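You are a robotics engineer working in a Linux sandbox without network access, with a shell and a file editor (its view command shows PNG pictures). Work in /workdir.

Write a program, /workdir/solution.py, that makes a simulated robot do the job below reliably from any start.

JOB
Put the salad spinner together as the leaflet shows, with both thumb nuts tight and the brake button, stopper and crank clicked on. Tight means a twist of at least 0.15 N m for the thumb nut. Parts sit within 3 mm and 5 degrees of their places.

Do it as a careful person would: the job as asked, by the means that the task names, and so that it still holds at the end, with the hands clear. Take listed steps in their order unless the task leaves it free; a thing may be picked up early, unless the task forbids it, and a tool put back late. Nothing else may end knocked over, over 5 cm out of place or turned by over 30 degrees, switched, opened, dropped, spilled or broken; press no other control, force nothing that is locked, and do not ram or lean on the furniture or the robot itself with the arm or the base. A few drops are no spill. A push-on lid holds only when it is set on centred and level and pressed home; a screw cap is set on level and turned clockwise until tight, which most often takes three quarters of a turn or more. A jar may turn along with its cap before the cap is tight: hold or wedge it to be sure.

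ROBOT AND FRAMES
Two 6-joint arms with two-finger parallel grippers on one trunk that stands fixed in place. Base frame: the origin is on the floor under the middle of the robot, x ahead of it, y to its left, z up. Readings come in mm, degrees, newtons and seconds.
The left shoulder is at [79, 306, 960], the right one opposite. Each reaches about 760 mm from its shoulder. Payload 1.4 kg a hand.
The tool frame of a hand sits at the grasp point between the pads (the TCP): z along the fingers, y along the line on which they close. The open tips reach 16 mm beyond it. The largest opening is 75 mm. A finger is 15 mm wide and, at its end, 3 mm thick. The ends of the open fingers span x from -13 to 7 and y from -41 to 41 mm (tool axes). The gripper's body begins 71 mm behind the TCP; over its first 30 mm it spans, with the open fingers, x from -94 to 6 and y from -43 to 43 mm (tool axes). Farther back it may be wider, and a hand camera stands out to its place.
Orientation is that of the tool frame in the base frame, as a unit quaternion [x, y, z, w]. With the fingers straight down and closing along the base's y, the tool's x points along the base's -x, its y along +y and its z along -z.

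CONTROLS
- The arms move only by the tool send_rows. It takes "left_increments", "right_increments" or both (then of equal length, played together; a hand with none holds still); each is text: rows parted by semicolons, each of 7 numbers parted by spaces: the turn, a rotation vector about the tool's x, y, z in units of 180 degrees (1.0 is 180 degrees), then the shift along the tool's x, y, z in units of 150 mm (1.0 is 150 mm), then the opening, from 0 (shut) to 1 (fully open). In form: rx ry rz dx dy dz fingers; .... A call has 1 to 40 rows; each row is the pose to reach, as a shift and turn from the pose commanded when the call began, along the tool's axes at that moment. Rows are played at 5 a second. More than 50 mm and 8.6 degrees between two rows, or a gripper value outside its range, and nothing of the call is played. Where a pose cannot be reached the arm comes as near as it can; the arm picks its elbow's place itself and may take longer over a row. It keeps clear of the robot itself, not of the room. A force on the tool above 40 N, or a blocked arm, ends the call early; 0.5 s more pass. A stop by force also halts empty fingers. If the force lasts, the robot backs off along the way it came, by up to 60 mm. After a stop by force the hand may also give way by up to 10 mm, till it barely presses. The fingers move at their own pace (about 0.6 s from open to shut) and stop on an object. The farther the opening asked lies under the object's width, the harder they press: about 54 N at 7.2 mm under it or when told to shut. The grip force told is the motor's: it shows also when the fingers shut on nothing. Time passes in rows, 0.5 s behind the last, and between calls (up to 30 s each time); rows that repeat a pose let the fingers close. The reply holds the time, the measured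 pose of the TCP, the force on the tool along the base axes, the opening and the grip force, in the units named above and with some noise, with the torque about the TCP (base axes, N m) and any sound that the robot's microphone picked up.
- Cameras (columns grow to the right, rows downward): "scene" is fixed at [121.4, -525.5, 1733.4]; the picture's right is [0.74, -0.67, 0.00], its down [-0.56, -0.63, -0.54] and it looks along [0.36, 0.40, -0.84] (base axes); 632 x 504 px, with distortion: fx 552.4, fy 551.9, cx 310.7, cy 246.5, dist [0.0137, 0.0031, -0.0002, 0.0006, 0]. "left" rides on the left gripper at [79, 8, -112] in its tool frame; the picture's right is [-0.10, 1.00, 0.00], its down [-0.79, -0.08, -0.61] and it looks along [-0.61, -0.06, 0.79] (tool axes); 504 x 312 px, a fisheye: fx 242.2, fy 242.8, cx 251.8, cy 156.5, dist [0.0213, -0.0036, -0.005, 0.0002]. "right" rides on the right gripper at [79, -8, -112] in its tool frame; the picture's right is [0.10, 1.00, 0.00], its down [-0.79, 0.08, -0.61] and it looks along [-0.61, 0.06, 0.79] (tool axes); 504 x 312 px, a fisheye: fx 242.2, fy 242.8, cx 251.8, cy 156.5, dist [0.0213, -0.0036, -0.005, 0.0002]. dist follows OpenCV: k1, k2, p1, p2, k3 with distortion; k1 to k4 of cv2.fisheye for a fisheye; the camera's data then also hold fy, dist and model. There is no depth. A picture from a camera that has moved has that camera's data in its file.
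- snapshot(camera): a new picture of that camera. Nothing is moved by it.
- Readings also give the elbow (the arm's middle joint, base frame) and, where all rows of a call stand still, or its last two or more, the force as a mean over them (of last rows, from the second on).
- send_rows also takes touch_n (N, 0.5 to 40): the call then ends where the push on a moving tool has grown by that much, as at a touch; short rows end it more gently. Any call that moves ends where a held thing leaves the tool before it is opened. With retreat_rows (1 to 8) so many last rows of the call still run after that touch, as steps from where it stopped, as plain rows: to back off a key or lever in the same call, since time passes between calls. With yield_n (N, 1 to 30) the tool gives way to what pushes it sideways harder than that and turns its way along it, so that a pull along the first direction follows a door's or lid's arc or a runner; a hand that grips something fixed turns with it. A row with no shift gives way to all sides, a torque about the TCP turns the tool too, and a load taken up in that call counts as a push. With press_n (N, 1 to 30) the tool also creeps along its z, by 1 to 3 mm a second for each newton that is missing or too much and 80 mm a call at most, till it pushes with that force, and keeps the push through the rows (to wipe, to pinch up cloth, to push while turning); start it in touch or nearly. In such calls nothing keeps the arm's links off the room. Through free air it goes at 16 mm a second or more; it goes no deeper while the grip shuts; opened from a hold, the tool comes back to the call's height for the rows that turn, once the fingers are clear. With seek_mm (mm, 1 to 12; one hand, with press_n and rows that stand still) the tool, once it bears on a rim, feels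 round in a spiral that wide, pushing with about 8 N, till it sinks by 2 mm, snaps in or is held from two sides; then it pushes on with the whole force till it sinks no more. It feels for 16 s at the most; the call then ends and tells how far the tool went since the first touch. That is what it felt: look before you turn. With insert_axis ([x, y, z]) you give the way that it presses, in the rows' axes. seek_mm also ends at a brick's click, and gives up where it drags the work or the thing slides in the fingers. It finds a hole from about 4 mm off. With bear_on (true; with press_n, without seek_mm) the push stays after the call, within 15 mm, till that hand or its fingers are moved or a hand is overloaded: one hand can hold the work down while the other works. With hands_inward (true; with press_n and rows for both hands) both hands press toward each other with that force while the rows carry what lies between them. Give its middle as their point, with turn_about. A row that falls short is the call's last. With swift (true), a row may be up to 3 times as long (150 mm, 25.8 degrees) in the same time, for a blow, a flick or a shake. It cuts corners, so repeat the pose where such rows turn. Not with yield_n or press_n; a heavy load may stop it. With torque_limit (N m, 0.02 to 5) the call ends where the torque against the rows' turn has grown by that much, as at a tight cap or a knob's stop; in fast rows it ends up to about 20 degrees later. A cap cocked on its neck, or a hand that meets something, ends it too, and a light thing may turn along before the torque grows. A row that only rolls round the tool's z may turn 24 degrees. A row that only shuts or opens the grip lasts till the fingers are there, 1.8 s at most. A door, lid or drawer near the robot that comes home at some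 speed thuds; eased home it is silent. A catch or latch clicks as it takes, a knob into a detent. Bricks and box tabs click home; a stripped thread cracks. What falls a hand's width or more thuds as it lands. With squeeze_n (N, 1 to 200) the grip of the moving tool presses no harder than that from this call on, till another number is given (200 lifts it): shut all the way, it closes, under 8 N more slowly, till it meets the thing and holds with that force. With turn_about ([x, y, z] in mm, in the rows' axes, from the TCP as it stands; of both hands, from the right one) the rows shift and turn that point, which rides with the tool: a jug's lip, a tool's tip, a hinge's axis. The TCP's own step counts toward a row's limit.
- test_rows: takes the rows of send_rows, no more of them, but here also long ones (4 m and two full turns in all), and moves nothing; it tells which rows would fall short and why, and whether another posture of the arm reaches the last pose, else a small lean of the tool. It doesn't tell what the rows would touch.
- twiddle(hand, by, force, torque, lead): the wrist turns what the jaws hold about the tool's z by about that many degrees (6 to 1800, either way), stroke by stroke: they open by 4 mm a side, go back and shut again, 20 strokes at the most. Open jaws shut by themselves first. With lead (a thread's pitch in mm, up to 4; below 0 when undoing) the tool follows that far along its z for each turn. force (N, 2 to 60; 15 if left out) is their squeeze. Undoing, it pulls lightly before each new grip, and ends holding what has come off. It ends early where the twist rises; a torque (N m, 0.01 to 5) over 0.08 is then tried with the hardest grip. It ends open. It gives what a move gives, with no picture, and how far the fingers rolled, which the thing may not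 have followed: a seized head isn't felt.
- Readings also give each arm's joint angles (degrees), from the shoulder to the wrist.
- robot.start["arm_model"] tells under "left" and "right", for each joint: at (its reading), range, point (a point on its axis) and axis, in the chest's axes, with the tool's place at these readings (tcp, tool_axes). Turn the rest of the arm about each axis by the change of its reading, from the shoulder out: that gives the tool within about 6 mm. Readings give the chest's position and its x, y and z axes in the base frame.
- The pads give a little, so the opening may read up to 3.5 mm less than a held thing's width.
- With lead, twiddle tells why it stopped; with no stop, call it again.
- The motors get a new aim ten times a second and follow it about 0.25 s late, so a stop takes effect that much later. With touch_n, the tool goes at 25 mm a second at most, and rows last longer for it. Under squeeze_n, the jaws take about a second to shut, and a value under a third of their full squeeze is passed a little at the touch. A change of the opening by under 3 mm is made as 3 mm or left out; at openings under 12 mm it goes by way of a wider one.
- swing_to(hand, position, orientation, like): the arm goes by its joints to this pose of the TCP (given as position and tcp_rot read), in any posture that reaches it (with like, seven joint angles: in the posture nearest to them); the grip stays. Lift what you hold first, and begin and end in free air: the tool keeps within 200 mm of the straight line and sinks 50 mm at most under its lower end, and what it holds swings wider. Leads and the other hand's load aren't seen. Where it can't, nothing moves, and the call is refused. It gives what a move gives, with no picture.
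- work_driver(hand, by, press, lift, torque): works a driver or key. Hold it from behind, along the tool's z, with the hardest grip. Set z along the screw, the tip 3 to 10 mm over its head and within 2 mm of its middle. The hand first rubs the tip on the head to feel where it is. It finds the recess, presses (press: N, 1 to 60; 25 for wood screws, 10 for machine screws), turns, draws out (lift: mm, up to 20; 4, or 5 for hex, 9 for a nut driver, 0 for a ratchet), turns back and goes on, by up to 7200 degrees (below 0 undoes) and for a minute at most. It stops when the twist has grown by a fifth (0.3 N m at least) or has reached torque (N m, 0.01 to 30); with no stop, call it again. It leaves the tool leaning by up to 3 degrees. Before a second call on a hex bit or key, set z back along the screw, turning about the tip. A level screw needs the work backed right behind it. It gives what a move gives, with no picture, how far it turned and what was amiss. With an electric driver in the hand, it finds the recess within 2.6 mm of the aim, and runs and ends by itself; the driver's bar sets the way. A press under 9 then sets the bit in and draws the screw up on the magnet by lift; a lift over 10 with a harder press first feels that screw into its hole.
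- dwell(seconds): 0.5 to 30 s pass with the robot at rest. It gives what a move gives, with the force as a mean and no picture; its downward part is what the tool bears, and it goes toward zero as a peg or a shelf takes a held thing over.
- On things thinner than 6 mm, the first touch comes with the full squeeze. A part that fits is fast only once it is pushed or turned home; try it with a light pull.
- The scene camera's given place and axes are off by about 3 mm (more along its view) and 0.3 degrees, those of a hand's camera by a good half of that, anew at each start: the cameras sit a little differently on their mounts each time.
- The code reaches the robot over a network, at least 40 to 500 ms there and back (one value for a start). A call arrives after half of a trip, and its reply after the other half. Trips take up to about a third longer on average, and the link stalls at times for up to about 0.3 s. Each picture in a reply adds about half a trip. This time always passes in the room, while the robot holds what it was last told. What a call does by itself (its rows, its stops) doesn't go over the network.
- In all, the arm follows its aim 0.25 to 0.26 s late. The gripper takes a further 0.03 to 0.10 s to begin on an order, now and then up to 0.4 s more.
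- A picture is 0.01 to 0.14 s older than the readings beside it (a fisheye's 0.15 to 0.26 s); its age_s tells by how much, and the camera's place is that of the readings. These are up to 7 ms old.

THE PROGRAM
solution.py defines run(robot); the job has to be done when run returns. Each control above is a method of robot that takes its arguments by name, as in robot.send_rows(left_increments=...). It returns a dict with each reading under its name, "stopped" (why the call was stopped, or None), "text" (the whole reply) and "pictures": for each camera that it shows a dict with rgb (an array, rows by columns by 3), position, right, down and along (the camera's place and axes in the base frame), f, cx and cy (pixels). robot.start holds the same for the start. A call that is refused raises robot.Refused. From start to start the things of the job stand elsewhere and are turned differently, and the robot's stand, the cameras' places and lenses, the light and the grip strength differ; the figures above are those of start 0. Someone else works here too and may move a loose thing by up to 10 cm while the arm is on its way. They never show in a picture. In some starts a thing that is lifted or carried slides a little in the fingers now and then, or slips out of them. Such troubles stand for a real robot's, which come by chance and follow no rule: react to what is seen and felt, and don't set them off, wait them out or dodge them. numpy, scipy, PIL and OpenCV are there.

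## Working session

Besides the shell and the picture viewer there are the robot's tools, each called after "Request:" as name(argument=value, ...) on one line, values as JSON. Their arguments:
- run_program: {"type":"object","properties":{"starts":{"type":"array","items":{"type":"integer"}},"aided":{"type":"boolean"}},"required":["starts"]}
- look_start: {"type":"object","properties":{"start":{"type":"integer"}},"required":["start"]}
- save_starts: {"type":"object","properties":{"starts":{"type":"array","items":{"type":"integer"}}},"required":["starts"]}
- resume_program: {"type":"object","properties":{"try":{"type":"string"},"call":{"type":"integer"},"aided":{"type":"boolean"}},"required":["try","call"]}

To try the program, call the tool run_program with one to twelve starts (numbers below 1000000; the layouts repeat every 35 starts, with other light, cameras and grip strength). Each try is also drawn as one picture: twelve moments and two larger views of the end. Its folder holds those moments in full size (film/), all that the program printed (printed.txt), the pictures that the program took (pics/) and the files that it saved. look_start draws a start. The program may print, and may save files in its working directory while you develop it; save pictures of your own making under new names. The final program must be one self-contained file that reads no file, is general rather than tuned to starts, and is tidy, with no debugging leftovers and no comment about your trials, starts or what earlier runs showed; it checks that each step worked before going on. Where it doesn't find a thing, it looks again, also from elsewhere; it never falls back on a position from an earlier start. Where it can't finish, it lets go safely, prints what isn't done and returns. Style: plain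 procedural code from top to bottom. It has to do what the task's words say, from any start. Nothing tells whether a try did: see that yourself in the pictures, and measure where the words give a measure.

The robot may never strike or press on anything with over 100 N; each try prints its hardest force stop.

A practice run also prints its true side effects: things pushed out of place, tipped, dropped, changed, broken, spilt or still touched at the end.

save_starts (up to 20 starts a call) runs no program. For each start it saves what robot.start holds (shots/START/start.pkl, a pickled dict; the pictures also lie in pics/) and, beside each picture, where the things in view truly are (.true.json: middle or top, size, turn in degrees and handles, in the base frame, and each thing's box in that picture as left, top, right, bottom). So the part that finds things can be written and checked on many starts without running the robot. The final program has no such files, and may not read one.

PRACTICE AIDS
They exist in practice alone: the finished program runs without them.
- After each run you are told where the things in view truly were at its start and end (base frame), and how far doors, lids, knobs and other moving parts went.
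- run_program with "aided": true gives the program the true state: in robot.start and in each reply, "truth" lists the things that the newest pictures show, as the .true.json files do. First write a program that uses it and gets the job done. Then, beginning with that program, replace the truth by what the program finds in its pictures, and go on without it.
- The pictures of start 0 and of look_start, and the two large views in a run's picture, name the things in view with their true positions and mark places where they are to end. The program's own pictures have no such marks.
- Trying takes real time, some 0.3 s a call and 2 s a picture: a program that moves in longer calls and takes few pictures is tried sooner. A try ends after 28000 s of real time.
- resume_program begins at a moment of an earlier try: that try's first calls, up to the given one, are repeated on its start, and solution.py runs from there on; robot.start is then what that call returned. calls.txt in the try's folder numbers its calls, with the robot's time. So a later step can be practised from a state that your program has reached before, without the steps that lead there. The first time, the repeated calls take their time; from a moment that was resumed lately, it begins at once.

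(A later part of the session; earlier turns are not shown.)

```bash
cd /workdir/dev; cat m.py v.py
```

```text
# ---------------------------------------------------------------- moving the arms

FRICTION = np.array([0.35, 1.45, 1.0, 0.7, 0.6, 0.6])
STIFFNESS = np.radians([80.0, 80.0, 80.0, 10.0, 10.0, 10.0])
SHAKE, WRIST = FRICTION * [1, 1, 1, -1, 1, -1], np.array([0, 0, 0, 1, 1, 1])
CRUISE = TABLE + 185.0
HAND_CORNERS = [(x, side * y, z) for side in (-1, 1) for x, y, z in ((10, 62, -71), (-94, 62, -71), (110, 35, -88), (110, 35, -130))]

# An arm's errors: six joint offsets, the shift and turn of its camera, the shoulder's give, and the shift of its
# TCP in a middle posture, where the offsets act by these levers.
ERROR_SPREAD = np.r_[1.0, 1.0, 1.2, [2.7] * 3, [1.6] * 3, [0.2] * 3, 0.05, [2.5] * 3]
LEVERS = jacobian("left", solve_joints("left", pose([400, 300, 850], DOWN)))[:3]
ARMS = {}


class Trouble(Exception):
    """A step went otherwise than planned."""


def new_arm(reply, hand):
    return {"errors": np.zeros(16), "calibrated": False, "sag": np.array([0, 0.17, 0.17, 0, 0, 0]), "reply": reply,
            "command": joints_of(reply, hand), "stopped": False, "opening": 1.0, "heard": "", "held": None}


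def joint_errors(errors, q):
    load = 8.4 * np.sin(np.radians(q[..., 1:2])) + 3.5 * np.sin(np.radians(q[..., 1:2] + q[..., 2:3] + 76)) - 6.0
    return errors[:6] + (0.06 + errors[12]) * load * np.eye(6)[1]


def true_tool(hand, q, errors=None):
    errors = ARMS[hand]["errors"] if errors is None else errors
    return shifted(forward(hand, q + joint_errors(errors, q)), errors[13:] - LEVERS @ errors[:6])


def readings_at(hand, T):
    """The joint readings that truly put the TCP at a pose, or at each of an array of poses; NaN near a joint's limit."""
    errors = ARMS[hand]["errors"]
    q = solve_joints(hand, shifted(T, LEVERS @ errors[:6] - errors[13:]))
    q = q - joint_errors(errors, q)
    return np.where(np.all((q > JOINT_LOW + 2) & (q < JOINT_HIGH - 2) & (q[..., 2:3] > -66), -1, keepdims=True), q, np.nan)


def joints_for(hand, T):
    """The joint readings for a pose of the TCP, or None if it is out of reach or near the robot's own body."""
    q = readings_at(hand, T)
    if np.isnan(q[0]) or (T[0, 3] < 240 and T[2, 3] < 880):
        return None
    corners = apply(forward(hand, q), HAND_CORNERS)
    if np.any((corners[:, 0] < 172) & (corners[:, 2] < 860)) or np.hypot(*(corners - ARM_BASE[hand])[:, :2].T).min() < 85:
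        return None
    return q


def read_joints(hand):
    """The joint readings, refined by the finer reading of the TCP's position."""
    reply = ARMS[hand]["reply"]
    q = joints_of(reply, hand)
    levers = jacobian(hand, q)[:3]
    return q + levers.T @ np.linalg.solve(levers @ levers.T + 10 * np.eye(3), reply[hand + "_position"] - forward(hand, q)[:3, 3])


def aim(hand):
    return true_tool(hand, ARMS[hand]["command"])


def rows_text(steps, opening):
    return "; ".join(" ".join("%.7f" % v for v in (*turn_vector(D[:3, :3]) / 180, *D[:3, 3] / 150, opening)) for D in steps)


def play(robot, hand, rows):
    """Runs the arm through rows of joint angles."""
    arm = ARMS[hand]
    fine = [arm["command"]]
    for q in rows:
        step = difference(forward(hand, q), forward(hand, fine[-1]))
        count = int(max(np.linalg.norm(step[:3]) / 49, np.linalg.norm(step[3:]) / 8.4)) + 1
        fine += list(np.linspace(fine[-1], q, count + 1)[1:])
    for first in range(1, len(fine), 40):
        origin, batch = inverse(forward(hand, arm["command"])), fine[first:first + 40]
        text = rows_text([origin @ forward(hand, q) for q in batch], arm["opening"])
        arm["reply"] = robot.send_rows(**{hand + "_increments": text})
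        arm["command"] = batch[-1]
        arm["heard"] += str(arm["reply"].get("heard") or "")
        robot.note(cmd=arm["command"], hand=hand)  #D
        if arm["reply"]["stopped"] or "out of reach" in arm["reply"]["text"]:
            arm["command"], arm["stopped"] = read_joints(hand), True
            raise Trouble("the %s arm was stopped: %s" % (hand, arm["reply"]["stopped"] or "out of reach"))


def swing(robot, hand, q):
    """Goes to joint angles from any commanded pose."""
    T = forward(hand, q)
    ARMS[hand]["reply"] = reply = robot.swing_to(hand=hand, position=T[:3, 3].tolist(),
                                                 orientation=Rotation.from_matrix(T[:3, :3]).as_quat().tolist())
    ARMS[hand]["command"], ARMS[hand]["stopped"] = q, bool(reply["stopped"])
    if reply["stopped"]:
        ARMS[hand]["command"] = read_joints(hand)
        raise Trouble("the %s arm was stopped: %s" % (hand, reply["stopped"]))


def straight(hand, A, B):
    """Joint angles along the straight way from one pose of the TCP to another."""
    step = difference(B, A)
    count = int(max(np.linalg.norm(step[:3]) / 15, np.linalg.norm(step[3:]) / 5)) + 1
    way = [joints_for(hand, nudged(A, step * (k + 1) / count)) for k in range(count)]
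    if way[-1] is None:
        raise Trouble("the %s arm can't reach its aim" % hand)
    return [q for q in way if q is not None]


def paced(hand, way, pace=32.0):
    """Rows along a way of joint angles that starts at the commanded ones, easing in and out."""
    way = np.array([ARMS[hand]["command"]] + list(way))
    steps = [difference(forward(hand, b), forward(hand, a)) for a, b in zip(way, way[1:])]
    marks = np.cumsum([0] + [1e-6 + max(np.linalg.norm(s[:3]), 5 * np.linalg.norm(s[3:])) / pace for s in steps])
    count = int(marks[-1]) + 3
    speed = np.minimum(np.minimum(np.arange(1, count + 1), np.arange(count, 0, -1)), 3)
    return [np.array([np.interp(s, marks, angles) for angles in way.T]) for s in np.cumsum(speed) / speed.sum() * marks[-1]]


def raised(hand, T, height):
    """T brought up to a height; drawn toward the arm's base and tilted outward as far as the reach there asks for."""
    T = shifted(T, UP * max(0.0, height - T[2, 3]))
    inward, sideways, _ = rot("z", bearing(ARM_BASE[hand] - T[:3, 3])).T
    return next((P for P in (nudged(T, k * np.r_[5 * inward, 1.2 * sideways]) for k in range(30)) if joints_for(hand, P) is not None), T)


def way_up(hand, T, height):
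    """Joint angles from T up to a height, as straight and as far as the arm's reach allows."""
    levels = np.linspace(T[2, 3], height, int((height - T[2, 3]) / 12) + 2)[1:] if height > T[2, 3] else []
    return [q for q in (joints_for(hand, raised(hand, T, level)) for level in levels) if q is not None]


def way_over(hand, T, height):
    """Up to a height, across, and down to T."""
    rise = [ARMS[hand]["command"]] + way_up(hand, aim(hand), height)
    fall = way_up(hand, T, height)[::-1] + straight(hand, T, T)
    return rise[1:] + list(np.linspace(rise[-1], fall[0], 9)[1:]) + fall[1:]


def leading(hand, rows):
    """The rows with each joint led by its friction, so that the arm doesn't trail them."""
    steps = np.diff([ARMS[hand]["command"]] + rows, axis=0)
    lead, led = np.zeros(6), []
    for q, step in zip(rows, steps):
        lead = np.clip(lead + 4 * step, -0.85 * FRICTION, 0.85 * FRICTION)
        led.append(q + lead)
    return led + led[-1:] + rows[-1:]


def settling(q, joints=1, size=1.6, count=12):
    """Rows that shake the joints ever less about q, so that friction leaves them close to it."""
    sizes = np.linspace(size, 0.7, count) * (-1) ** np.arange(count)
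    return [q + SHAKE * joints * sizes[0] / 2] + [q + SHAKE * joints * size for size in np.repeat(sizes, 2)[1:]] + [q]


def travel(robot, hand, T, height=CRUISE):
    play(robot, hand, leading(hand, paced(hand, way_over(hand, T, height))))


def move(robot, hand, T, pace=20.0):
    play(robot, hand, leading(hand, paced(hand, straight(hand, aim(hand), T), pace)))


def arrive(robot, hand, goal, tolerance=1.3):
    """Settles the arm on joint angles that it is near to."""
    arm = ARMS[hand]
    for attempt in range(6):
        play(robot, hand, settling(goal - arm["sag"], size=1.5, count=10))
        miss = read_joints(hand) - goal
        arm["sag"] = arm["sag"] + miss * [0.3, 0.6, 0.6, 0.3, 0.3, 0.3]
        print('    arrive',(jacobian(hand, goal)[:3] @ miss).round(1))  #D
        if np.linalg.norm(jacobian(hand, goal)[:3] @ miss * [1, 1, 0.7]) < tolerance * max(1, attempt):
            break


def finger_gap(hand):
    return ARMS[hand]["reply"][hand + "_finger_gap"]


def set_fingers(robot, hand, width, rows=4):
    ARMS[hand]["opening"] = min(1.0, width / 75.0)
    play(robot, hand, [ARMS[hand]["command"]] * rows)


def lift(robot, hand, height, pace=10.0):
    way = way_up(hand, aim(hand), aim(hand)[2, 3] + height)
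    if way:
        play(robot, hand, leading(hand, paced(hand, way, pace)))


def rest_pose(hand):
    return pose([270.0, ARM_BASE[hand][1] * 1.25, TABLE + 250], DOWN)


# ---------------------------------------------------------------- looking

def camera_mount(side):
    u, _, vt = np.linalg.svd([[side * 0.0975, -0.7868, -0.6094], [0.9952, side * 0.077, side * 0.06], [0, -0.6123, 0.7906]])
    return pose([79.0, -7.9 * side, -112.3], u @ vt)


MOUNT = {"left": camera_mount(-1), "right": camera_mount(1)}


def true_mount(hand, errors=None):
    return nudged(np.eye(4), (ARMS[hand]["errors"] if errors is None else errors)[6:12]) @ MOUNT[hand]


def pose_view(view):
    """Sets the view's camera and the gripper in front of it by what is known of the arm's errors."""
    hand = view["side"]
    view["tool"] = true_tool(hand, view["joints"])
    view["camera"] = view["tool"] @ true_mount(hand)
    tool = inverse(true_mount(hand))
    view["hand"] = [(FINGERS[s], tool @ pose([0, s * view["gap"] / 2, 0])) for s in (-1, 1)] + [(PALM, tool)]
    return view


def look(robot, hand):
    picture = robot.snapshot(camera=hand)["pictures"][hand]
    joints = solve_joints(hand, camera_pose(picture) @ inverse(MOUNT[hand]))
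    return pose_view({"picture": picture, "image": balanced(picture["rgb"]), "side": hand, "gap": finger_gap(hand),
                      "joints": read_joints(hand) if np.isnan(joints).any() else joints})


def pixel_lines(view):
    """For each pixel: its sight line in the base's axes, and whether the gripper leaves it free."""
    if "free" not in view:
        height, width = view["image"].shape[:2]
        view["lines"] = sight_lines(view["picture"], np.stack(np.meshgrid(np.arange(width), np.arange(height)), -1))
        coarse = view["lines"][1::3, 1::3]
        hidden = (first_hits(view["hand"], coarse.reshape(-1, 3))[2] >= 0).reshape(coarse.shape[:2])
        hidden = cv2.resize(ndimage.binary_dilation(hidden).astype(np.uint8), (width, height), interpolation=cv2.INTER_NEAREST)
        view["free"] = (hidden == 0) & (view["lines"][..., 2] > 0.5)
    return view["lines"] @ view["camera"][:3, :3].T, view["free"]


def colour_map(view, colour):
    if colour not in view:
        smooth = cv2.GaussianBlur(view["image"], (0, 0), 0.8)
        values = grey_specks(view["image"]) if colour == "wire" else np.max([likeness(name, smooth) for name in colour.split()], 0)
        view[colour] = values.astype(np.float32)
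    return view[colour]


def map_at(view, values, points):
    """A map of the picture, read at points of the room; zero outside the picture."""
    pixels = project(view["picture"], apply(inverse(view["camera"]), points))
    return ndimage.map_coordinates(values, [pixels[..., 1], pixels[..., 0]], order=1)


def patches(view, colour, height):
    """Patches of a colour: where each would lie at that height, and its area as the camera faces it."""
    lines, free = pixel_lines(view)
    mask = (colour_map(view, colour) > 0.5) & free & (lines[..., 2] < -0.3)
    labels, count = ndimage.label(mask)
    reach = (height - view["camera"][2, 3]) / lines[mask][:, 2]
    points, areas = view["camera"][:3, 3] + reach[:, None] * lines[mask], (reach / view["picture"]["f"]) ** 2
    total = np.bincount(labels[mask], areas, count + 1)[1:]
    middles = np.column_stack([np.bincount(labels[mask], areas * points[:, k], count + 1)[1:] for k in range(3)])
    return list(zip(middles / np.maximum(total, 1e-9)[:, None], total))


def hiding(view, name, guess):
    """The other things that may hide the named one at guess, with their poses in the camera's axes."""
    eye, held = inverse(view["camera"]), ARMS[view["side"]]["held"]
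    inside = name in THINGS and "bowl" in THINGS and apart(THINGS[name], THINGS["bowl"]) < 80
    along = eye @ guess @ inverse(THINGS[name]) if name in ASSEMBLY and name in THINGS else eye
    others = [(FORK if other == "bowl" and inside else PARTS[other]["bulk"], (along if other in ASSEMBLY else eye) @ T)
              for other, T in THINGS.items() if other != name and not (name == "lid" and other in JOINED)]
    return others + ([(PARTS[held["name"]]["bulk"], eye @ view["tool"] @ held["place"])] if held else [])


def sighting(view, name, guess, spread, reaches=(10, 6, 3, 2, 2)):
    """Fits one thing near a guess: its pose, the covariance of that, and how well the picture bears it out."""
    eye = inverse(view["camera"])
    solids = sum(JOINED.values() if name == "lid" else [], PARTS[name]["solids"])
    x, covariance, quality, key = fit(view, solids, lambda x: eye @ nudged(guess, x), spread, reaches, hiding(view, name, guess))
    if len(key) >= 12 and key.mean() < 0.35:
        quality = 0.0
    if name == "bowl" and key.sum() < 8:
        x[5] = 0.0
    return {"pose": nudged(guess, x), "covariance": covariance, "quality": quality, "key": key, "view": view, "name": name}


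def leeway(view, name, shift):
    """How far a fit may take a thing from its guess."""
    if not ARMS[view["side"]]["calibrated"]:
        return [25, 25, 20, 5, 5, 12 if PARTS[name]["marker"] else 0.01]
    return [shift, shift] + ([4.0, 1.0, 1.0] if name in LARGE else [0.01] * 3) + [8 if PARTS[name]["marker"] else 0.01]


def turned_guesses(view, name, point):
    """The likeliest poses of a thing whose patch of colour lies at point."""
    model = PARTS[name]
    if not model["marker"]:
        return [pose(point - model["seed"])]
    colour, spots = model["marker"]
    slack = np.linspace(-16, 16, 9) * (name in LARGE) * (0.5 if name == "bowl" and ARMS[view["side"]]["calibrated"] else 1)
    shifts = np.array([(x, y, 0) for x in slack for y in slack])
    turns = np.arange(0, 360, 4)
    points = np.array([(spots - model["seed"]) @ rot("z", turn).T for turn in turns])[:, None] + shifts[None, :, None] + point
    scores = map_at(view, colour_map(view, colour), points).mean(2)
    beside = round(600 / np.linalg.norm(spots - model["seed"], axis=1).mean())
    scores -= 0.4 * (np.roll(scores, beside, 0) + np.roll(scores, -beside, 0))
    scores *= 1 - np.linalg.norm(shifts, axis=1) / 80
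    best = scores.max(1)
    peaks = np.flatnonzero((best == ndimage.maximum_filter1d(best, 11, mode="wrap")) & (best > max(0.3, 0.6 * best.max())))
    return [pose(point + shifts[scores[k].argmax()], rot("z", turns[k])) @ pose(-model["seed"])
            for k in sorted(peaks, key=lambda k: -best[k])[:3]]


def stands_free(name, point):
    """Whether a thing could stand at point: on the table or a tray, and not where another thing is."""
    others = [other for other in THINGS if other != name and not (name in ASSEMBLY and other in ASSEMBLY)]
    return (170 < point[0] < 800 and (not GROUND or name in LARGE or ground_at("known", point))
            and all(math.dist(point[:2], apply(THINGS[other], PARTS[other]["seed"])[:2]) > PARTS[other]["radius"] for other in others))


def search_picture(view, name):
    """All sightings of a thing that a picture offers, the best first."""
    model, eye, found = PARTS[name], view["camera"][:3, 3], []
    levels = [THINGS[name][2, 3]] * 2 if name in ASSEMBLY[1:] else model["levels"]
    for point, area in patches(view, model["colour"], levels[0] + model["seed"][2]):
        if GROUND and not ground_at("tray", point):
            point = point + (point - eye) * (levels[1] - levels[0]) / (point - eye)[2]
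        if 0.35 < area / model["area"] < 2.0 and math.dist(point, eye) < (560 if name in LARGE else 420) and stands_free(name, point):
            for guess in turned_guesses(view, name, point):
                seen = sighting(view, name, guess, leeway(view, name, 12), (20, 14, 9, 5, 3, 2, 2) if name in LARGE else (6, 4, 3, 2, 2))
                if seen["quality"] > 0.6 and (name != "bowl" or seen["key"].sum() >= max(12, 0.5 * len(seen["key"]))):
                    found.append(seen)
    return sorted(found, key=lambda seen: -seen["quality"])


def marker_shows(seen):
    if not PARTS[seen["name"]]["marker"] or seen["name"] in ASSEMBLY:
        return True
    colour, spots = PARTS[seen["name"]]["marker"]
    return map_at(seen["view"], colour_map(seen["view"], colour), apply(seen["pose"], spots)).mean() > 0.3


def sight(view, name, shift=6.0):
    """A sighting of a thing: where it was, else anywhere in the picture. None where it doesn't show."""
    found = []
    if name in THINGS:
        reaches = (10, 6, 3, 2, 2) if ARMS[view["side"]]["calibrated"] else (20, 14, 9, 5, 3, 2, 2)
        found.append(sighting(view, name, THINGS[name], leeway(view, name, shift), reaches))
        if found[0]["quality"] > (0.65 if name in LARGE else 0.5) and marker_shows(found[0]):
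            return found[0]
    found += search_picture(view, name)
    return max((seen for seen in found if seen["quality"] > 0.6), key=lambda seen: seen["quality"], default=None)


# ---------------------------------------------------------------- finding the arms' errors

def placed(seen, errors=None):
    """Where a sighting puts its thing, given the arm's errors."""
    hand = seen["view"]["side"]
    return true_tool(hand, seen["view"]["joints"], errors) @ true_mount(hand, errors) @ seen["in camera"]


def spells_of_rest(sightings, jump):
    """Groups the sightings of each thing; a new group begins where the thing seems to have been moved."""
    groups = []
    for name in sorted({seen["name"] for seen in sightings}):
        last = None
        for seen in [seen for seen in sightings if seen["name"] == name]:
            point = placed(seen)[:2, 3]
            if last is None or np.linalg.norm(point - last) > jump:
                groups.append([])
            groups[-1].append(seen)
            last = point
    return groups


def calibrate(sightings):
    """Finds the errors of both arms from sightings of large things that stand level at known heights."""
    for jump, scale in ((math.inf, 8.0), (40.0, 5.0), (14.0, 3.0), (10.0, 3.0)):
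        groups = spells_of_rest(sightings, jump)
        errors = np.r_[ARMS["left"]["errors"], ARMS["right"]["errors"], np.zeros(3 * len(groups))]
        firmness = np.r_[ERROR_SPREAD, ERROR_SPREAD, np.full(3 * len(groups), 100.0)] ** -2
        information, gradient = np.diag(firmness), firmness * errors
        for k, group in enumerate(groups):
            name, poses = group[0]["name"], [placed(seen) for seen in group]
            THINGS[name] = upright(pose(np.median([T[:3, 3] for T in poses], 0), np.median([T[:3, :3] for T in poses], 0)),
                                   PARTS[name]["levels"][0])
            for seen, T in zip(group, poses):
                hand, kept = seen["view"]["side"], 6 if PARTS[name]["marker"] else 5
                noise = seen["covariance"] + np.diag([0.7, 0.7, 0.7, 0.15, 0.15, 0.15]) ** 2
                whiten = np.linalg.inv(np.linalg.cholesky(noise[:kept, :kept]))
                slopes, first = np.zeros((6, len(errors))), 0 if hand == "left" else 16
                slopes[:, first:first + 16] = np.column_stack(
                    [difference(placed(seen, ARMS[hand]["errors"] + 0.01 * unit), T) / 0.01 for unit in np.eye(16)])
                slopes[[0, 1, 5], 32 + 3 * k + np.arange(3)] = -1
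                error, slopes = whiten @ difference(T, THINGS[name])[:kept], whiten @ slopes[:kept]
                seen["misfit"] = np.linalg.norm(error)
                trust = 1 / (1 + (seen["misfit"] / scale) ** 2)
                information, gradient = information + trust * slopes.T @ slopes, gradient + trust * slopes.T @ error
        errors = errors - np.linalg.solve(information, gradient)
        ARMS["left"]["errors"], ARMS["right"]["errors"] = errors[:16], errors[16:32]
```

```bash
cd /workdir/dev; cat g.py h.py
```

```text
# ---------------------------------------------------------------- choosing poses

def surface_points(corners, spacing):
    """Points along all lines between the corners of a convex piece that lie on its surface."""
    corners = np.array(corners, float)
    pairs = {tuple(sorted((face[k], face[k - 1]))) for face in ConvexHull(corners).simplices for k in range(3)}
    return np.vstack([np.linspace(corners[a], corners[b], int(np.linalg.norm(corners[a] - corners[b]) / spacing) + 2) for a, b in pairs])


FINGER_POINTS = np.vstack([
    surface_points([(7, 0, 16), (7, 3, 16), (-4, 0, 16), (-4, 3, 16), (9, 0, -4), (9, 7, -4), (-24, 0, -4), (-24, 5, -4)], 5),
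    surface_points([(9, 0, -4), (9, 7, -4), (-24, 0, -4), (10, 24, -53), (10, 24, -70), (-94, 0, -70), (-94, 12, -70)], 12)])
BODY_POINTS = np.vstack([surface_points([(x, y, z) for x in (-94, 10) for y in (-46, 46) for z in (-71, -130)], 15),
                         surface_points([(x, y, z) for x in (10, 105) for y in (-30, 30) for z in (-92, -135)], 15)])


def clearance(T, width, ignored=()):
    """How far the hand at T, opened so wide, stays from all known things; its upper parts count as 8 mm nearer."""
    finger = FINGER_POINTS + (0, width / 2, 0)
    points = np.vstack([finger, finger * (1, -1, 1), BODY_POINTS])
    margins = np.clip(-points[:, 2] / 6, 0, 8)
    points = apply(T, points)
    least = min(30.0, (points[:, 2] - margins)[margins > 0].min() - TRAY)
    for name, place in THINGS.items():
        if name not in ignored:
            local = apply(inverse(place), points)
            for piece in PARTS[name]["bulk"]:
                near = np.all((local > piece["corners"].min(0) - 38) & (local < piece["corners"].max(0) + 38), 1)
                if near.any():
                    least = min(least, ((local[near] @ piece["normals"].T - piece["offsets"]).max(1) - margins[near]).min())
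    return least


def strain(hand, T):
    """For a pose or an array of poses: a cost that grows as the arm nears its limits, and is infinite beyond them."""
    q = readings_at(hand, T)
    room = np.minimum(q - JOINT_LOW, JOINT_HIGH - q)
    cost = (np.maximum(0, -35 - q[..., 2]) / 10) ** 2 + np.sum((np.maximum(0, 20 - room) / 8) ** 2, -1)
    cost = cost + (np.maximum(0, 265 - T[..., 0, 3]) / 5) ** 2 * (T[..., 2, 3] < 880)
    return np.nan_to_num(cost + (q[..., 4] / 40) ** 2 + (q[..., 5] / 90) ** 2, nan=math.inf)


def in_plain_view(eye, point, ignored):
    line = (point - eye) / np.linalg.norm(point - eye)
    scene = [(PARTS[name]["bulk"], shifted(T, -eye)) for name, T in THINGS.items() if name not in ignored]
    return first_hits(scene, line[None])[0][0] > np.linalg.norm(point - eye) - 25


def viewpoint(hand, point, turn=0.0, tilt=10.0, distance=220.0, ignored=()):
    """A pose of the hand that shows point above the fingers: turned so far from the arm's own way, if it can be."""
    ahead, poses, costs = bearing(point - ARM_BASE[hand]), [], []
    for more_turn in (0, -15, 15, -30, 30, -50, 50, -75, 75):
        for lean in range(-10, 45, 10):
            axes = hand_axes(ahead + turn + more_turn, lean)
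            for rise in (15, 21, 27):
                for farther in (0, 30, 60, 100, 150):
                    poses.append(pose(point - axes @ (rot("y", -rise) @ UP * (distance + farther) + MOUNT[hand][:3, 3]), axes))
                    costs.append((more_turn / 15) ** 2 + ((lean - tilt) / 12) ** 2 + ((rise - 19) / 6) ** 2 + (farther / 35) ** 2)
    for k in np.argsort(costs + strain(hand, np.array(poses)) / 2):
        T = poses[k]
        if T[0, 3] > 190 and T[2, 3] > TABLE + 55 and joints_for(hand, T) is not None:
            if clearance(T, 75) > 18 and in_plain_view((T @ MOUNT[hand])[:3, 3], point, ignored):
                return T
    raise Trouble("the %s hand finds no place to look from" % hand)


def other_hand(hand):
    return "left" if hand == "right" else "right"


def park(robot, hand):
    if np.linalg.norm((aim(hand) - rest_pose(hand))[:3, 3]) > 40:
        travel(robot, hand, rest_pose(hand))


def go(robot, hand, T):
    """Travels to T by the lowest way that is clear, with the other hand out of the way."""
    park(robot, other_hand(hand))
    height = CRUISE
    if ARMS[hand]["held"] is None and apart(aim(hand), T) < 150:
        width, least = 75 * ARMS[hand]["opening"], min(aim(hand)[2, 3], T[2, 3])
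        needed = min(15.0, clearance(aim(hand), width) - 1, clearance(T, width) - 1)
        height = next((level for level in np.arange(least, CRUISE, 35.0)
                       if all(clearance(true_tool(hand, q), width) > needed for q in way_over(hand, T, level))), CRUISE)
    travel(robot, hand, T, height)


# ---------------------------------------------------------------- handling

def grip(point, width, turns=None, slack=22.0, lean=0.0, cost=0.0):
    """The fingertips go down to point, either side of a part so wide; turns lists the headings that suit it."""
    return {"point": np.array(point, float), "width": width, "turns": turns, "slack": slack, "lean": lean, "cost": cost}


FINGERTIPS = np.array([[7.0, 0.0, 16.0], [-4.0, 0.0, 16.0]])
GRIPS = {
    "bowl": [grip(rot("z", way) @ (83.5, 0, 74), 3, [way + 90 * side], 26, 10 * side) for way in range(-60, 241, 20) for side in (-1, 1)],
    "basket": [grip((0, 0, 55), 21)],
    "lid": [grip(WELL + (3,), 21.6)],
    "pinion": [grip((0, 0, 3), 21, range(30, 360, 60))],
    "idler gear": [grip((0, 0, 3), 19)],
    "drive gear": [grip((0, 0, 16), 8.4)],
    "cover": [grip((x, 0, 5), 55.6, (0, 180)) for x in (20, 35, 50)]
    + [grip((-12, 44 * side, 1.5), 19.8, [-90 * side], cost=8.0) for side in (-1, 1)],
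    "first nut": [grip((0, 0, 18), 24.3)],
    "second nut": [grip((0, 0, 18), 24.3)],
    "spring": [grip((0, 0, 15), 12)],
    "button": [grip((0, 0, 9), 28, slack=16)],
    "stopper": [grip((0, 0, 10), 21.4, slack=18)],
    "crank": [grip((0, 0, 3), 52.4, slack=13)],
}


def headroom(name):
    """How far a part is taken straight up or down."""
    return 90.0 if name == "basket" else 50.0


def grip_pose(point, axes):
    return pose(point - np.r_[10 * axes[:2, 2], (FINGERTIPS @ axes[2]).min()], axes)


def reach_cost(hand, name, T):
    return strain(hand, T) + strain(hand, shifted(T, UP * headroom(name))) / 2


def crowding(hand, T, width, ignored):
    return math.inf if joints_for(hand, T) is None else max(0.0, 7 - clearance(T, width, ignored)) ** 2 / 2


def grip_options(hand, name):
    """The ways for a hand to take a part where it stands: their costs, their grips and the TCP's poses on the part."""
    T, options = THINGS[name], []
    for choice in GRIPS[name]:
        point = apply(T, choice["point"])
        free = bearing(point - ARM_BASE[hand]) + np.arange(-90, 91, 15)
        for heading in free if choice["turns"] is None else bearing(T[:3, 0]) + np.array(choice["turns"]):
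            for tilt in (-8, 0, 8, 16, 24, 32, 40):
                tool = grip_pose(point, hand_axes(heading, tilt, choice["lean"]))
                cost = choice["cost"] + (tilt / 16) ** 2 + reach_cost(hand, name, tool) + 3 * (name in SIDE[other_hand(hand)])
                if cost < 40:
                    options.append((cost + crowding(hand, tool, choice["width"] + choice["slack"] - 6, [name]), choice, inverse(T) @ tool))
    return [option for option in options if option[0] < 60]


def carry_costs(hand, name, options, goals):
    """The cost of each of an array of goals with each way to grip."""
    holds = np.array([option[2] for option in options]).reshape(-1, 4, 4)
    return [option[0] for option in options] + reach_cost(hand, name, goals[..., None, :, :] @ holds)


def plan_carry(name, goals, extra=0.0):
    """The best hand, grip and goal for a part; extra is a further cost of each goal."""
    best = {"cost": math.inf}
    for hand in ARMS:
        options = grip_options(hand, name)
        bounds = carry_costs(hand, name, options, goals) + np.reshape(extra, (-1, 1))
        for k, option in zip(*np.unravel_index(np.argsort(bounds, None)[:300], bounds.shape)):
            if bounds[k, option] >= best["cost"]:
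                break
            _, choice, hold = options[option]
            cost = bounds[k, option] + crowding(hand, goals[k] @ hold, choice["width"] + 8, [name, "bowl", "basket", "lid"])
            if cost < best["cost"] and (name != "bowl" or bowl_way(hand, THINGS[name], goals[k], hold)):
                best = {"cost": cost, "hand": hand, "grip": choice, "hold": hold, "goal": goals[k]}
    if best["cost"] == math.inf:
        raise Trouble("neither hand can take the %s to its place" % name)
    print('plan',name,best['hand'],'cost %.1f'%best['cost'],'grip',best['grip']['point'],'q',joints_for(best['hand'],THINGS[name]@best['hold']).round(),joints_for(best['hand'],best['goal']@best['hold']).round(),'tilt %.0f'%np.degrees(np.arccos(-best['hold'][2,2])))  #D
    return best


def bowl_way(hand, start, goal, hold):
    """Joint angles that take the lifted bowl straight to goal, turning it about its middle; None if there are none."""
    step = difference(goal, start)
    for turn in (step[5], step[5] - math.copysign(360, step[5])):
        way = [joints_for(hand, shifted(nudged(start, share * np.r_[step[:5], turn]), UP * headroom("bowl")) @ hold)
               for share in np.linspace(0, 1, 16)]
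        if all(q is not None for q in way) and np.abs(np.diff(way, axis=0)).max() < 40:
            return way
    return None


def in_hand(hand):
    """The pose of the held part in the tool's axes; for an empty hand, that of the TCP."""
    return ARMS[hand]["held"]["place"] if ARMS[hand]["held"] else np.eye(4)


def held_pose(hand):
    return true_tool(hand, read_joints(hand)) @ in_hand(hand)


def in_grip(hand):
    return abs(finger_gap(hand) - ARMS[hand]["held"]["width"]) < 5


def see_held(view):
    """Measures how the part sits in the hand."""
    held = ARMS[view["side"]]["held"]
    name, guess, eye = held["name"], view["tool"] @ held["place"], view["camera"]
    if not in_grip(view["side"]):
        raise Trouble("the %s isn't in the grip" % name)
    line = guess[:3, 3] - eye[:3, 3]
    across = np.cross(line, UP) / np.linalg.norm(np.cross(line, UP))
    ways = np.column_stack([across, np.cross(across, line) / np.linalg.norm(line), line / np.linalg.norm(line)])
    spread = [2, 2, 2 if PARTS[name]["radius"] > 25 else 0.01, 1.5, 1.5, 4 if PARTS[name]["marker"] else 0.01]
    x, _, quality, _ = fit(view, PARTS[name]["solids"], lambda x: inverse(eye) @ nudged(guess, np.r_[ways @ x[:3], x[3:]]),
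                           spread, (6, 4, 3, 2, 2), [])
    if quality > 0.4:
        held["place"] = inverse(view["tool"]) @ nudged(guess, np.r_[ways @ x[:3], x[3:]])
    print('  held',name,'q%.2f'%quality,x.round(1),'gap',finger_gap(view['side']),error(name,view['tool']@held['place']))  #D


def pushing(hand, q, force):
    """The aim that makes the arm, resting at q, push down with that force."""
    return q - np.degrees(jacobian(hand, q)[2]) / 1000 * force / STIFFNESS


def relax(robot, hand):
    play(robot, hand, [read_joints(hand) - ARMS[hand]["sag"]] * 3)


def release(robot, hand):
    arm = ARMS[hand]
    relax(robot, hand)
    name = arm["held"]["name"]
    THINGS[name], arm["held"] = upright(held_pose(hand)), None
    set_fingers(robot, hand, max(finger_gap(hand), 10) + 12)
    lift(robot, hand, 45)


def press(robot, hand, goal, force, sink=0.0, count=6):
    """Takes the held part so much farther down toward goal and pushes there, shaking off the joints' friction.

    Returns how far above goal the part ends.
    """
    arm = ARMS[hand]
    T = shifted(goal, UP * (held_pose(hand)[2, 3] - goal[2, 3] - sink)) @ inverse(in_hand(hand))
    last = pushing(hand, straight(hand, T, T)[0] - arm["sag"], force)
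    shares = np.minimum(1.0, np.arange(1, 2 * count + 1) / count)
    shakes = np.repeat(np.linspace(1.3, 0.9, count) * (-1) ** np.arange(count), 2)
    play(robot, hand, [arm["command"] + share * (last - arm["command"]) + shake * SHAKE
                       for share, shake in zip(shares, shakes)] + [last] * 2)
    print('    press',force,'%.1f'%sink,difference(held_pose(hand),goal).round(1),'F',arm['reply'][hand+'_force'],arm['heard'])  #D
    return held_pose(hand)[2, 3] - goal[2, 3]


def rub(robot, hand, goal, radius, turn):
    """Bears down lightly and takes the held part round over goal, then turns it to and fro, so that it drops in."""
    over = shifted(goal, UP * (held_pose(hand)[2, 3] - goal[2, 3] - 2))
    way = [shifted(over, rot("z", angle)[:, 0] * radius * min(1, angle / 120, (840 - angle) / 120)) for angle in range(30, 841, 30)]
    way += [over @ pose(axes=rot("z", turn * math.sin(angle))) for angle in np.linspace(0, 2 * math.pi, 25)[1:] if turn]
    way = [T @ inverse(in_hand(hand)) for T in way]
    play(robot, hand, leading(hand, [pushing(hand, straight(hand, T, T)[0] - ARMS[hand]["sag"], 2) for T in way]))
    print('    rub',turn,difference(held_pose(hand),goal).round(1))  #D


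def line_up(robot, hand, goal, height=7.0):
    """Brings the held part to where a turn of the shoulder alone lowers it on to goal; returns the rise for one degree."""
    arm, place = ARMS[hand], in_hand(hand)
    T = goal @ inverse(place)
    q = straight(hand, T, T)[0]
    q[1] += height / jacobian(hand, q)[2, 1]
    move(robot, hand, true_tool(hand, q), 12.0)
    if arm["held"] or np.linalg.norm(jacobian(hand, q)[:3] @ (read_joints(hand) - q)) > 4:
        arrive(robot, hand, q, 3.0)
    for attempt in range(4):
        now = read_joints(hand)
        here = true_tool(hand, now) @ place
        levers = np.column_stack([difference(true_tool(hand, now + 0.01 * unit) @ place, here) / 0.01 for unit in np.eye(6)])
        miss = difference(goal, here)
        step = np.linalg.solve(levers[np.ix_([0, 1, 2, 5], [1, 3, 4, 5])], miss[[0, 1, 2, 5]])
        off = miss[:2] - levers[:2, 1] * miss[2] / levers[2, 1]
        print('    off',off.round(2),miss[2:].round(1))  #D
        if np.linalg.norm(off) < (0.7 if arm["held"] else 1.2) + 0.15 * attempt or attempt == 3:
            return levers[2, 1]
        play(robot, hand, settling(np.r_[arm["command"][:3], now[3:] + step[1:]], WRIST, 1.4, 8))


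def lower(robot, hand, goal, beyond=0.0):
    """Lines up over goal and lets the shoulder sink, till the part is at goal or so far beyond it, or bears on something."""
    arm, lever = ARMS[hand], line_up(robot, hand, goal)
    for _ in range(5):
        rest, shoulder = held_pose(hand)[2, 3] - goal[2, 3] + beyond, read_joints(hand)[1]
        lead, q = arm["command"][1] - shoulder, arm["command"].copy()
        if (rest < 1.2 and (beyond or rest > -1.8)) or lead > FRICTION[1] + 0.9:
            break
        q[1] = max(q[1], shoulder + 0.6 * FRICTION[1]) - rest / lever
        start = arm["command"] - np.eye(6)[1] * (2 * lead + 2.2) * (rest < 0)
        play(robot, hand, [start] * 3 * int(rest < 0) + list(np.linspace(start, q, 5)[1:]) + [q])
    print('  lowered',_,difference(held_pose(hand),goal).round(1),ARMS[hand]['reply'][hand+'_force'])  #D


def push_down(robot, hand, goal, forces):
    """Works the held part down toward goal, with the next of the forces whenever it sticks. Returns its height over goal."""
    height = held_pose(hand)[2, 3] - goal[2, 3]
    for force in forces:
        last = math.inf
        while last - height > 1.5 and height > -6:
            last, height = height, press(robot, hand, goal, force, np.clip(height, 0, 4) if force < 3 else 0.0)
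    return height


def pick(robot, name, plan):
    hand, choice, planned = plan["hand"], plan["grip"], THINGS[name]
    arm = ARMS[hand]
    arm["opening"] = min(1.0, (choice["width"] + choice["slack"]) / 75)
    for height in (50, 25):
        go(robot, hand, shifted(THINGS[name] @ plan["hold"], UP * height))
        view = look(robot, hand)
        seen = sight(view, name)
        if seen:
            print('  pick look',name,'q%.2f'%seen['quality'],difference(seen['pose'],THINGS[name]).round(1),error(name,seen['pose']))  #D
            note_place(name, seen["pose"])
        if seen is None or apart(THINGS[name], planned) > 15:
            raise Trouble("the %s isn't where it was" % name)
        if name not in LARGE:
            # A picture tells little of how far off a small part is, so that much is kept from the look before.
            line = (THINGS[name] - view["camera"])[:3, 3]
            THINGS[name] = shifted(THINGS[name], line * (line @ (planned - THINGS[name])[:3, 3]) / (line @ line))
    lower(robot, hand, THINGS[name] @ plan["hold"])
    set_fingers(robot, hand, 0, 6)
    origin = THINGS.pop(name)
    arm["held"] = {"name": name, "place": inverse(held_pose(hand)) @ origin, "width": choice["width"], "origin": origin}
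    if not in_grip(hand):
        raise Trouble("the grip on the %s is wrong" % name)
    lift(robot, hand, headroom(name), 8.0)
    see_held(look(robot, hand))


def set_down(robot, hand, goal):
    """Stands the held part on the table or a tray."""
    name, T = ARMS[hand]["held"]["name"], goal @ inverse(in_hand(hand))
    go(robot, hand, shifted(T, UP * headroom(name)))
    move(robot, hand, shifted(T, UP * 8), 8.0)
    push_down(robot, hand, goal, (0, 2))
    release(robot, hand)
    THINGS[name] = upright(THINGS[name], goal[2, 3])


def free_spot(hand):
    """Where to stand the held part for a while: on bare table within easy reach, else where it came from."""
    held = ARMS[hand]["held"]
    model = PARTS[held["name"]]
    others = [(apply(T, PARTS[name]["seed"])[:2], PARTS[name]["radius"]) for name, T in THINGS.items()]
    goals = np.array([pose(np.r_[point[:2], model["levels"][1]], rot("z", turn)) for point in GRID[::4, ::4].reshape(-1, 3)
                      if held["name"] not in LARGE and ground_at("room", point) > model["radius"] + 15 and point[0] > GROUND["front"]
                      and all(math.dist(point[:2], middle) > radius + 70 for middle, radius in others)
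                      for turn in range(0, 360, 30)]).reshape(-1, 4, 4)
    tools = goals @ inverse(held["place"])
    costs = reach_cost(hand, held["name"], tools) + (np.linalg.norm(goals[:, :2, 3] - ARM_BASE[hand][:2], axis=1) / 200) ** 2
    return next((goals[k] for k in np.argsort(costs)[:200]
                 if costs[k] < 40 and crowding(hand, tools[k], held["width"] + 22, ()) == 0), held["origin"])
```

```bash
cd /workdir/dev; cat j1.py dbg.py r1.py
```

```text
# ---------------------------------------------------------------- the survey

SIDE = {"left": ("cover", "basket", "drive gear", "idler gear", "pinion"),
        "right": ("lid", "crank", "button", "stopper", "first nut", "second nut", "spring")}
CHANCE = np.random.default_rng(0)


def outlooks(hand, scatter=0.0):
    """Poses high over the table that between them show all of it on this hand's side; scatter varies them."""
    poses = []
    for inward, radius, height, tilt in ((0, 310, 260, 5), (38, 380, 250, 10), (33, 520, 230, 30), (0, 450, 230, 20),
                                         (0, 230, 220, -10), (50, 290, 210, -10), (-28, 350, 230, 10)):
        heading = (CHANCE.uniform(-scatter, scatter) - inward) * np.sign(ARM_BASE[hand][1])
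        point = np.r_[ARM_BASE[hand][:2], TABLE + height] + radius * rot("z", heading)[:, 0]
        poses.append(raised(hand, pose(point, hand_axes(heading, tilt)), 0))
    return poses


def note_large_things(view, sightings):
    """Adds what a picture shows of the large things to the sightings, and calibrates the arms by them."""
    for name in ["bowl"] + [name for name in SIDE[view["side"]] if name in LARGE]:
        seen = sight(view, name)
        if seen and np.sqrt(np.diag(seen["covariance"])[:5]).max() < 3 and (name != "basket" or seen["quality"] > 0.8):
            seen["in camera"] = inverse(view["camera"]) @ seen["pose"]
            sightings.append(seen)
        elif seen and name not in THINGS:
            THINGS[name] = upright(seen["pose"], PARTS[name]["levels"][0])
    if sightings:
        calibrate(sightings)


def glimpses(views, name):
    """Where patches of a large thing's colour lie that could be a part of it, the nearest first."""
    points = []
    for view in views:
        for point, area in patches(view, PARTS[name]["colour"], TABLE + 40):
            if area > 0.3 * PARTS[name]["area"] and point[0] < 700 and abs(point[1] - ARM_BASE[view["side"]][1]) < 500:
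                points += [point] * (stands_free(name, point) and all(math.dist(point, other) > 50 for other in points))
    return sorted(points, key=np.linalg.norm)


def survey_side(robot, hand, sightings):
    """Finds the large things on one side and learns the arm's errors by looking at them from several ways."""
    views, main, side = [], SIDE[hand][0], np.sign(ARM_BASE[hand][1])

    def look_from(T, height):
        travel(robot, hand, raised(hand, T, height), height)
        views.append(look(robot, hand))
        note_large_things(views[-1], sightings)

    for T in outlooks(hand):
        if len(views) < 3 or main not in THINGS or ("bowl" not in THINGS and not glimpses(views, "bowl")):
            look_from(T, CRUISE)
    for name in (main, "bowl"):
        for point in glimpses(views, name)[:5]:
            for turn in (0, 40):
                if name not in THINGS:
                    look_from(viewpoint(hand, point, turn * side, 10, 300), CRUISE)
    for name, turn, tilt, distance in (("bowl", 0, 10, 300), ("bowl", 50, 0, 280), ("bowl", -40, 25, 260), (main, -55, 0, 250),
                                       (main, 0, 30, 200), (main, 55, 10, 220), (main, 0, -10, 260)):
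        if name in THINGS:
            point = apply(THINGS[name], PARTS[name]["seed"]) + UP * (30 if name == "bowl" else 0)
            look_from(viewpoint(hand, point, turn * side, tilt, distance, [name]), TABLE + 140)
    park(robot, hand)
    if sum(seen["view"]["side"] == hand for seen in sightings) < 4:
        raise Trouble("the %s hand saw too little of the %s and the bowl" % (hand, main))
    ARMS[hand]["calibrated"] = True
    return views


def map_ground(views):
    """Tells bare table from the trays, and both from all else, by their tints."""
    tints = []
    for view in views:
        eye = view["camera"][:3, 3]
        distance = np.linalg.norm(GRID - eye, axis=2)
        shown = (map_at(view, pixel_lines(view)[1].astype(float), GRID) > 0.9) & (distance < 520)
        scene = [(PARTS[name]["bulk"], shifted(T, -eye)) for name, T in THINGS.items()]
        shown[shown] = first_hits(scene, ((GRID - eye) / distance[..., None])[shown])[2] < 0
        red, green, blue = cv2.split(np.log(cv2.GaussianBlur(view["image"], (0, 0), 1) + 8))
        tints.append(np.ma.masked_array([map_at(view, tint, GRID) for tint in (red + blue - 2 * green, red - blue)], [~shown] * 2))
    tints = np.ma.median(np.ma.array(tints), axis=0)
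    from_bowl = np.linalg.norm((GRID - THINGS["bowl"][:3, 3])[..., :2], axis=2)
    purple, warm = (tints - np.ma.median(tints[:, from_bowl < 130], axis=1)[:, None, None]).filled(9.0)
    table = ndimage.median_filter((np.abs(purple) < 0.06) & (np.abs(warm) < 0.2) | (from_bowl < 90), 5)
    tray = ndimage.binary_opening((np.abs(purple - 0.14) < 0.08) & (np.abs(warm - 0.05) < 0.2), np.ones((3, 3)))
    gap, nearest = ndimage.distance_transform_edt(~(ndimage.binary_opening(table, np.ones((3, 3))) | tray), 5.0, return_indices=True)
    GROUND.update(tray=tray[tuple(nearest)], known=ndimage.binary_fill_holes(gap < 18), room=ndimage.distance_transform_edt(table, 5.0))


def likely_places(views, name):
    """The poses at which the views show a thing, those with the most to bear them out first."""
    found = [seen for view in views for seen in search_picture(view, name)]
    support = [seen["quality"] + sum(other["quality"] - 0.5 for other in found if apart(other["pose"], seen["pose"]) < 12) for seen in found]
    places = []
    for k in np.argsort(support)[::-1]:
        if all(apart(found[k]["pose"], T) > 12 for T in places):
            places.append(found[k]["pose"])
            if name=='spring': print('  candidate %.2f'%support[k],found[k]['pose'][:3,3].round(),error(name,found[k]['pose']))  #D
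    return places


def follow_patch(view, name):
    """Takes a thing that doesn't show whole to be where a patch of its colour lies, if that is well off its old place."""
    model, old = PARTS[name], apply(THINGS[name], PARTS[name]["seed"])
    for point, area in patches(view, model["colour"], old[2]):
        if 0.3 < area / model["area"] < 2 and 40 < math.dist(point, old) < 150 and stands_free(name, point):
            return note_place(name, shifted(THINGS[name], point - old))
    return None


def close_look(robot, name, turn=0.0, tilt=10.0, distance=220.0, hand=None):
    """Looks at a thing from nearby and notes where it is. Returns how far that is from where it was, or None if it doesn't show."""
    point = apply(THINGS[name], (0, -20, 60) if name == "bowl" else PARTS[name]["seed"])
    hand = hand or ("left" if point[1] > 0 else "right")
    go(robot, hand, viewpoint(hand, point, turn, tilt, distance, ["bowl", "basket"] if name in ("bowl", "basket") else [name]))
    view = look(robot, hand)
    seen = sight(view, name)
    print('  look',name,hand,seen and ('q%.2f'%seen['quality'],difference(seen['pose'],THINGS[name]).round(1),error(name,seen['pose'])))  #D
    if seen is None:
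        if name in ASSEMBLY and name in LARGE:
            follow_patch(view, name)
        return None
    shift = apart(seen["pose"], THINGS[name])
    note_place(name, seen["pose"])
    return shift


def confirm(robot, name, T):
    """Whether looks from two sides agree that the thing stands at T."""
    THINGS[name] = upright(T)
    for turn, tilt, most in ((-25, 15, 15), (25, 15, 5)):
        shift = close_look(robot, name, turn, tilt, 260 if name in LARGE else 190)
        if shift is None or shift > most:
            del THINGS[name]
            return False
    return True


def seek(robot, name):
    """Looks all over the table for a thing."""
    last = THINGS.pop(name, None)
    for hand in sorted(ARMS, key=lambda hand: name not in SIDE[hand]):
        for T in outlooks(hand, 10.0):
            go(robot, hand, T)
            if any(confirm(robot, name, place) for place in likely_places([look(robot, hand)], name)[:3]):
                if last is not None and not PARTS[name]["marker"]:
                    THINGS[name] = pose(THINGS[name][:3, 3], last[:3, :3])
                return
    raise Trouble("the %s wasn't found" % name)


def locate(robot, name, hand=None):
    """Makes sure where a thing is now."""
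    if name not in THINGS:
        return seek(robot, name)
    for turn, tilt, distance in ((0, 10, 220), (40, 10, 280), (-40, 20, 260), (0, 5, 320), (20, 25, 220)):
        shift = close_look(robot, name, turn, tilt, distance + 20 * (name == "bowl"), hand)
        if shift is not None and shift < 10:
            return None
    if name in ASSEMBLY and len(ASSEMBLY) > 1:
        raise Trouble("the %s doesn't show" % name)
    return seek(robot, name)


def survey(robot):
    """Calibrates both arms, maps the table and notes the parts on it."""
    THINGS.clear()
    GROUND.clear()
    for hand in ARMS:
        ARMS[hand].update(errors=np.zeros(16), calibrated=False, opening=1.0)
        swing(robot, hand, joints_for(hand, rest_pose(hand)))
    sightings = []
    views = survey_side(robot, "right", sightings) + survey_side(robot, "left", sightings)
    if "bowl" not in THINGS:
        seek(robot, "bowl")
    map_ground([pose_view(view) for view in views])
    for hand, names in SIDE.items():
        for name in names:
            if name not in THINGS:
                places = likely_places([view for view in views if view["side"] == hand or name == "spring"], name)
                if name == "spring":
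                    any(confirm(robot, name, place) for place in places[:5])
                elif places:
                    THINGS[name] = upright(places[0])


def find_parts(robot):
    """Seeks the parts that the survey didn't show."""
    for name in SIDE["left"] + SIDE["right"]:
        if name not in THINGS:
            seek(robot, name)
    GROUND["front"] = min(THINGS["bowl"][0, 3], sorted(T[0, 3] for T in THINGS.values())[1])
    # The parts with hexagons lie square to the cover on their tray.
    for name in ("basket", "pinion", "drive gear"):
        THINGS[name] = pose(THINGS[name][:3, 3], THINGS["cover"][:3, :3])
import pickle, time, copy, traceback, base64, zlib
np.set_printoptions(precision=2, suppress=True, linewidth=200, legacy='1.25')
class Rec:
    """development wrapper: logs every call"""
    def __init__(s,robot):
        s.r=robot; s.Refused=robot.Refused; s.start=robot.start; s.log=[dict(name='start',args={},reply=robot.start)]; s.truth={}; s.take(robot.start)
    def take(s,rep):
        if rep.get('pictures') and 'truth' in rep: TRUTH[0]=rep['truth']
        for t in rep.get('truth',[]):
            n=t['name']
            if n=='thumb nut':
                old=[k for k in ('nutA','nutB') if k in s.truth]
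                d=[np.linalg.norm(np.array(s.truth[k]['centre'])-t['centre']) for k in old]
                n=old[int(np.argmin(d))] if old and (len(old)==2 or min(d)<30) else ('nutA','nutB')[len(old)]
            s.truth[n]=t
    def __getattr__(s,n):
        f=getattr(s.r,n)
        def g(**k):
            rep=f(**k); s.log.append(dict(name=n,args=k,reply=rep))
            if n=='snapshot': s.log[-1]['pre']=copy.deepcopy(dict(THINGS=THINGS,ASSEMBLY=ASSEMBLY,held=ARMS[k['camera']]['held'],stack=[x.name for x in traceback.extract_stack()[-6:-2]]))
            s.take(rep); CALL[0]=len(s.log)-1+s.log[0].get('first',0)
            if rep.get('stopped') or rep.get('heard'): print('  !!',rep.get('stopped'),rep.get('heard'))
            return rep
        return g
    def note(s,**k): s.log[-1].setdefault('note',{}).update(k)
    def mark(s,tag):
        s.note(state=copy.deepcopy({k:globals()[k] for k in STATE_NAMES}),tag=tag,truth=copy.deepcopy(s.truth)); print('==',tag,'call',len(s.log)-1+s.log[0].get('first',0),'t',max((a['reply'] or {}).get('time',0) for a in ARMS.values()))
    def save(s):
        if not getattr(builtins,'REPLAY',False): pickle.dump(s.log,open('log.pkl','wb'))
STATE_NAMES=['ARMS','THINGS','GROUND','ASSEMBLY','DONE','CLICKED','JOINED']; DONE={}; TRUTH=[[]]
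DEBUG=[]
def robot_debug(view,name,quality):
    if DEBUG: DEBUG[0](view,name,quality)
TRUE_NAMES={'bowl':'spinner bowl','basket':'spinner basket','lid':'spinner lid','pinion':'yellow pinion','idler gear':'blue idler gear','drive gear':'white drive gear','cover':'gear cover','spring':'brake spring','crank':'crank wheel','button':'brake button','stopper':'rinse stopper','left tray':'first spinner tray','right tray':'second spinner tray'}
CENTRES={'bowl':(0,-6.3,0),'lid':(0,-6.3,-11),'cover':(27,0,0)}
def versus(robot,names=None):
    out=[]
    for n,T in THINGS.items():
        if names and n not in names: continue
        c=apply(T,CENTRES.get(n,(0,0,0)))
        C=[robot.truth[k] for k in ([TRUE_NAMES[n]] if n in TRUE_NAMES else ['nutA','nutB']) if k in robot.truth]
        if not C: out.append(n+' ?'); continue
        t=min(C,key=lambda t:np.linalg.norm(np.array(t['centre'])-c))
        out.append('%s %s%s'%(n,(c-np.r_[t['centre'][:2],t['foot_top_z'][0]]).round(1),' y%.1f'%wrap(bearing(T[:3,0])-t.get('yaw',0)) if PARTS[n]['marker'] or 'tray' in n else ''))
    print('vs truth:','; '.join(out))
import builtins,sys
OUT=[]; CALL=[0]
def print(*a,**k):
    OUT.append('%4d '%CALL[0]+' '.join(str(x) for x in a).replace('array','').replace("'",''))
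    if getattr(builtins,'ECHO',False): builtins.print(*a)
def finish(robot):
    robot.save()
    if not getattr(builtins,'REPLAY',False): open('out.txt','w').write('\n'.join(OUT)+'\n')
    builtins.print(OUT[-1][-400:])

def resume(robot):
    robot=Rec(robot); S=pickle.loads(zlib.decompress(base64.b64decode(STATE)))
    for k in STATE_NAMES: globals()[k].clear(); (globals()[k].extend if k=='ASSEMBLY' else globals()[k].update)(S.get(k,{}))
    if 'basket' not in THINGS and 'cover' in THINGS: PARTS['bowl'].update(FILLED_BOWL)
    robot.log[0]['first']=S['FIRST']; robot.truth=S['TRUTH']; robot.take(robot.start)
    return robot
def tell(robot,*names):
    for n in names:
        t=robot.truth.get(TRUE_NAMES.get(n,n))
        if t: print('  true',n,t['centre'],'yaw',t.get('yaw'),'tilt',t.get('tilt'),t['foot_top_z'])

def true_of(name,near=None):
    C=[t for t in TRUTH[0] if t['name']==TRUE_NAMES.get(name,'thumb nut') and 'centre' in t]
    if not C: return None
    t=C[0] if near is None else min(C,key=lambda t:np.linalg.norm(np.array(t['centre'])-near))
    R=rot('z',t.get('yaw') or 0); c=np.array(CENTRES.get(name,(0,0,0)),float)
    return pose(np.r_[t['centre'][:2],t['centre'][2]-HALF[name]],R)@pose(-c),t
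HALF={'bowl':50.5,'basket':47.5,'lid':14,'pinion':5,'idler gear':5,'drive gear':16,'cover':9,'spring':13,'first nut':14,'second nut':14,'crank':17.5,'button':10.5,'stopper':10}
def error(name,T):
    r=true_of(name,T[:3,3])
    if r is None: return ''
    return 'E[%.1f %.1f %.1f y%.0f t%.0f]'%(*(T-r[0])[:3,3],wrap(bearing(T[:3,0])-bearing(r[0][:3,0])) if PARTS[name]['marker'] or name in('pinion','basket') else 0,r[1].get('tilt') or 0)
def relative(name):
    b=true_of(SEATS[name]['base']); r=b and true_of(name,apply(b[0],SEATS[name]['poses'][0][:3,3]))
    if not r: return ''
    D=inverse(b[0])@r[0]
    return 'R[%.1f %.1f %.1f y%.0f t%.0f]'%(*(D[:3,3]-SEATS[name]['poses'][0][:3,3]),bearing(D[:3,0]),r[1].get('tilt') or 0)
def run(robot):
    robot = resume(robot) if 'STATE' in globals() else Rec(robot)
    try:
        if 'STATE' not in globals(): ARMS.update({hand: new_arm(robot.start, hand) for hand in ARM_BASE})
        for k,(text,*step) in enumerate(job_steps()):
            if k<DONE.get('n',0): continue
            if not persist(robot,*step): persist(robot,clear_hands); raise Trouble(text)
            if k==1: versus(robot)
            DONE['n']=k+1; robot.mark(text.split('the ')[1]+'T'*text.startswith('tight'))
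            if text==globals().get('LAST'): break
        persist(robot,clear_hands)
        print('all done; troubles:',[l[:70] for l in OUT if 'trouble:' in l][:5])
    except Exception as e:
        print(traceback.format_exc()[-1500:]); print('FAILED',repr(e))
    finish(robot)
```

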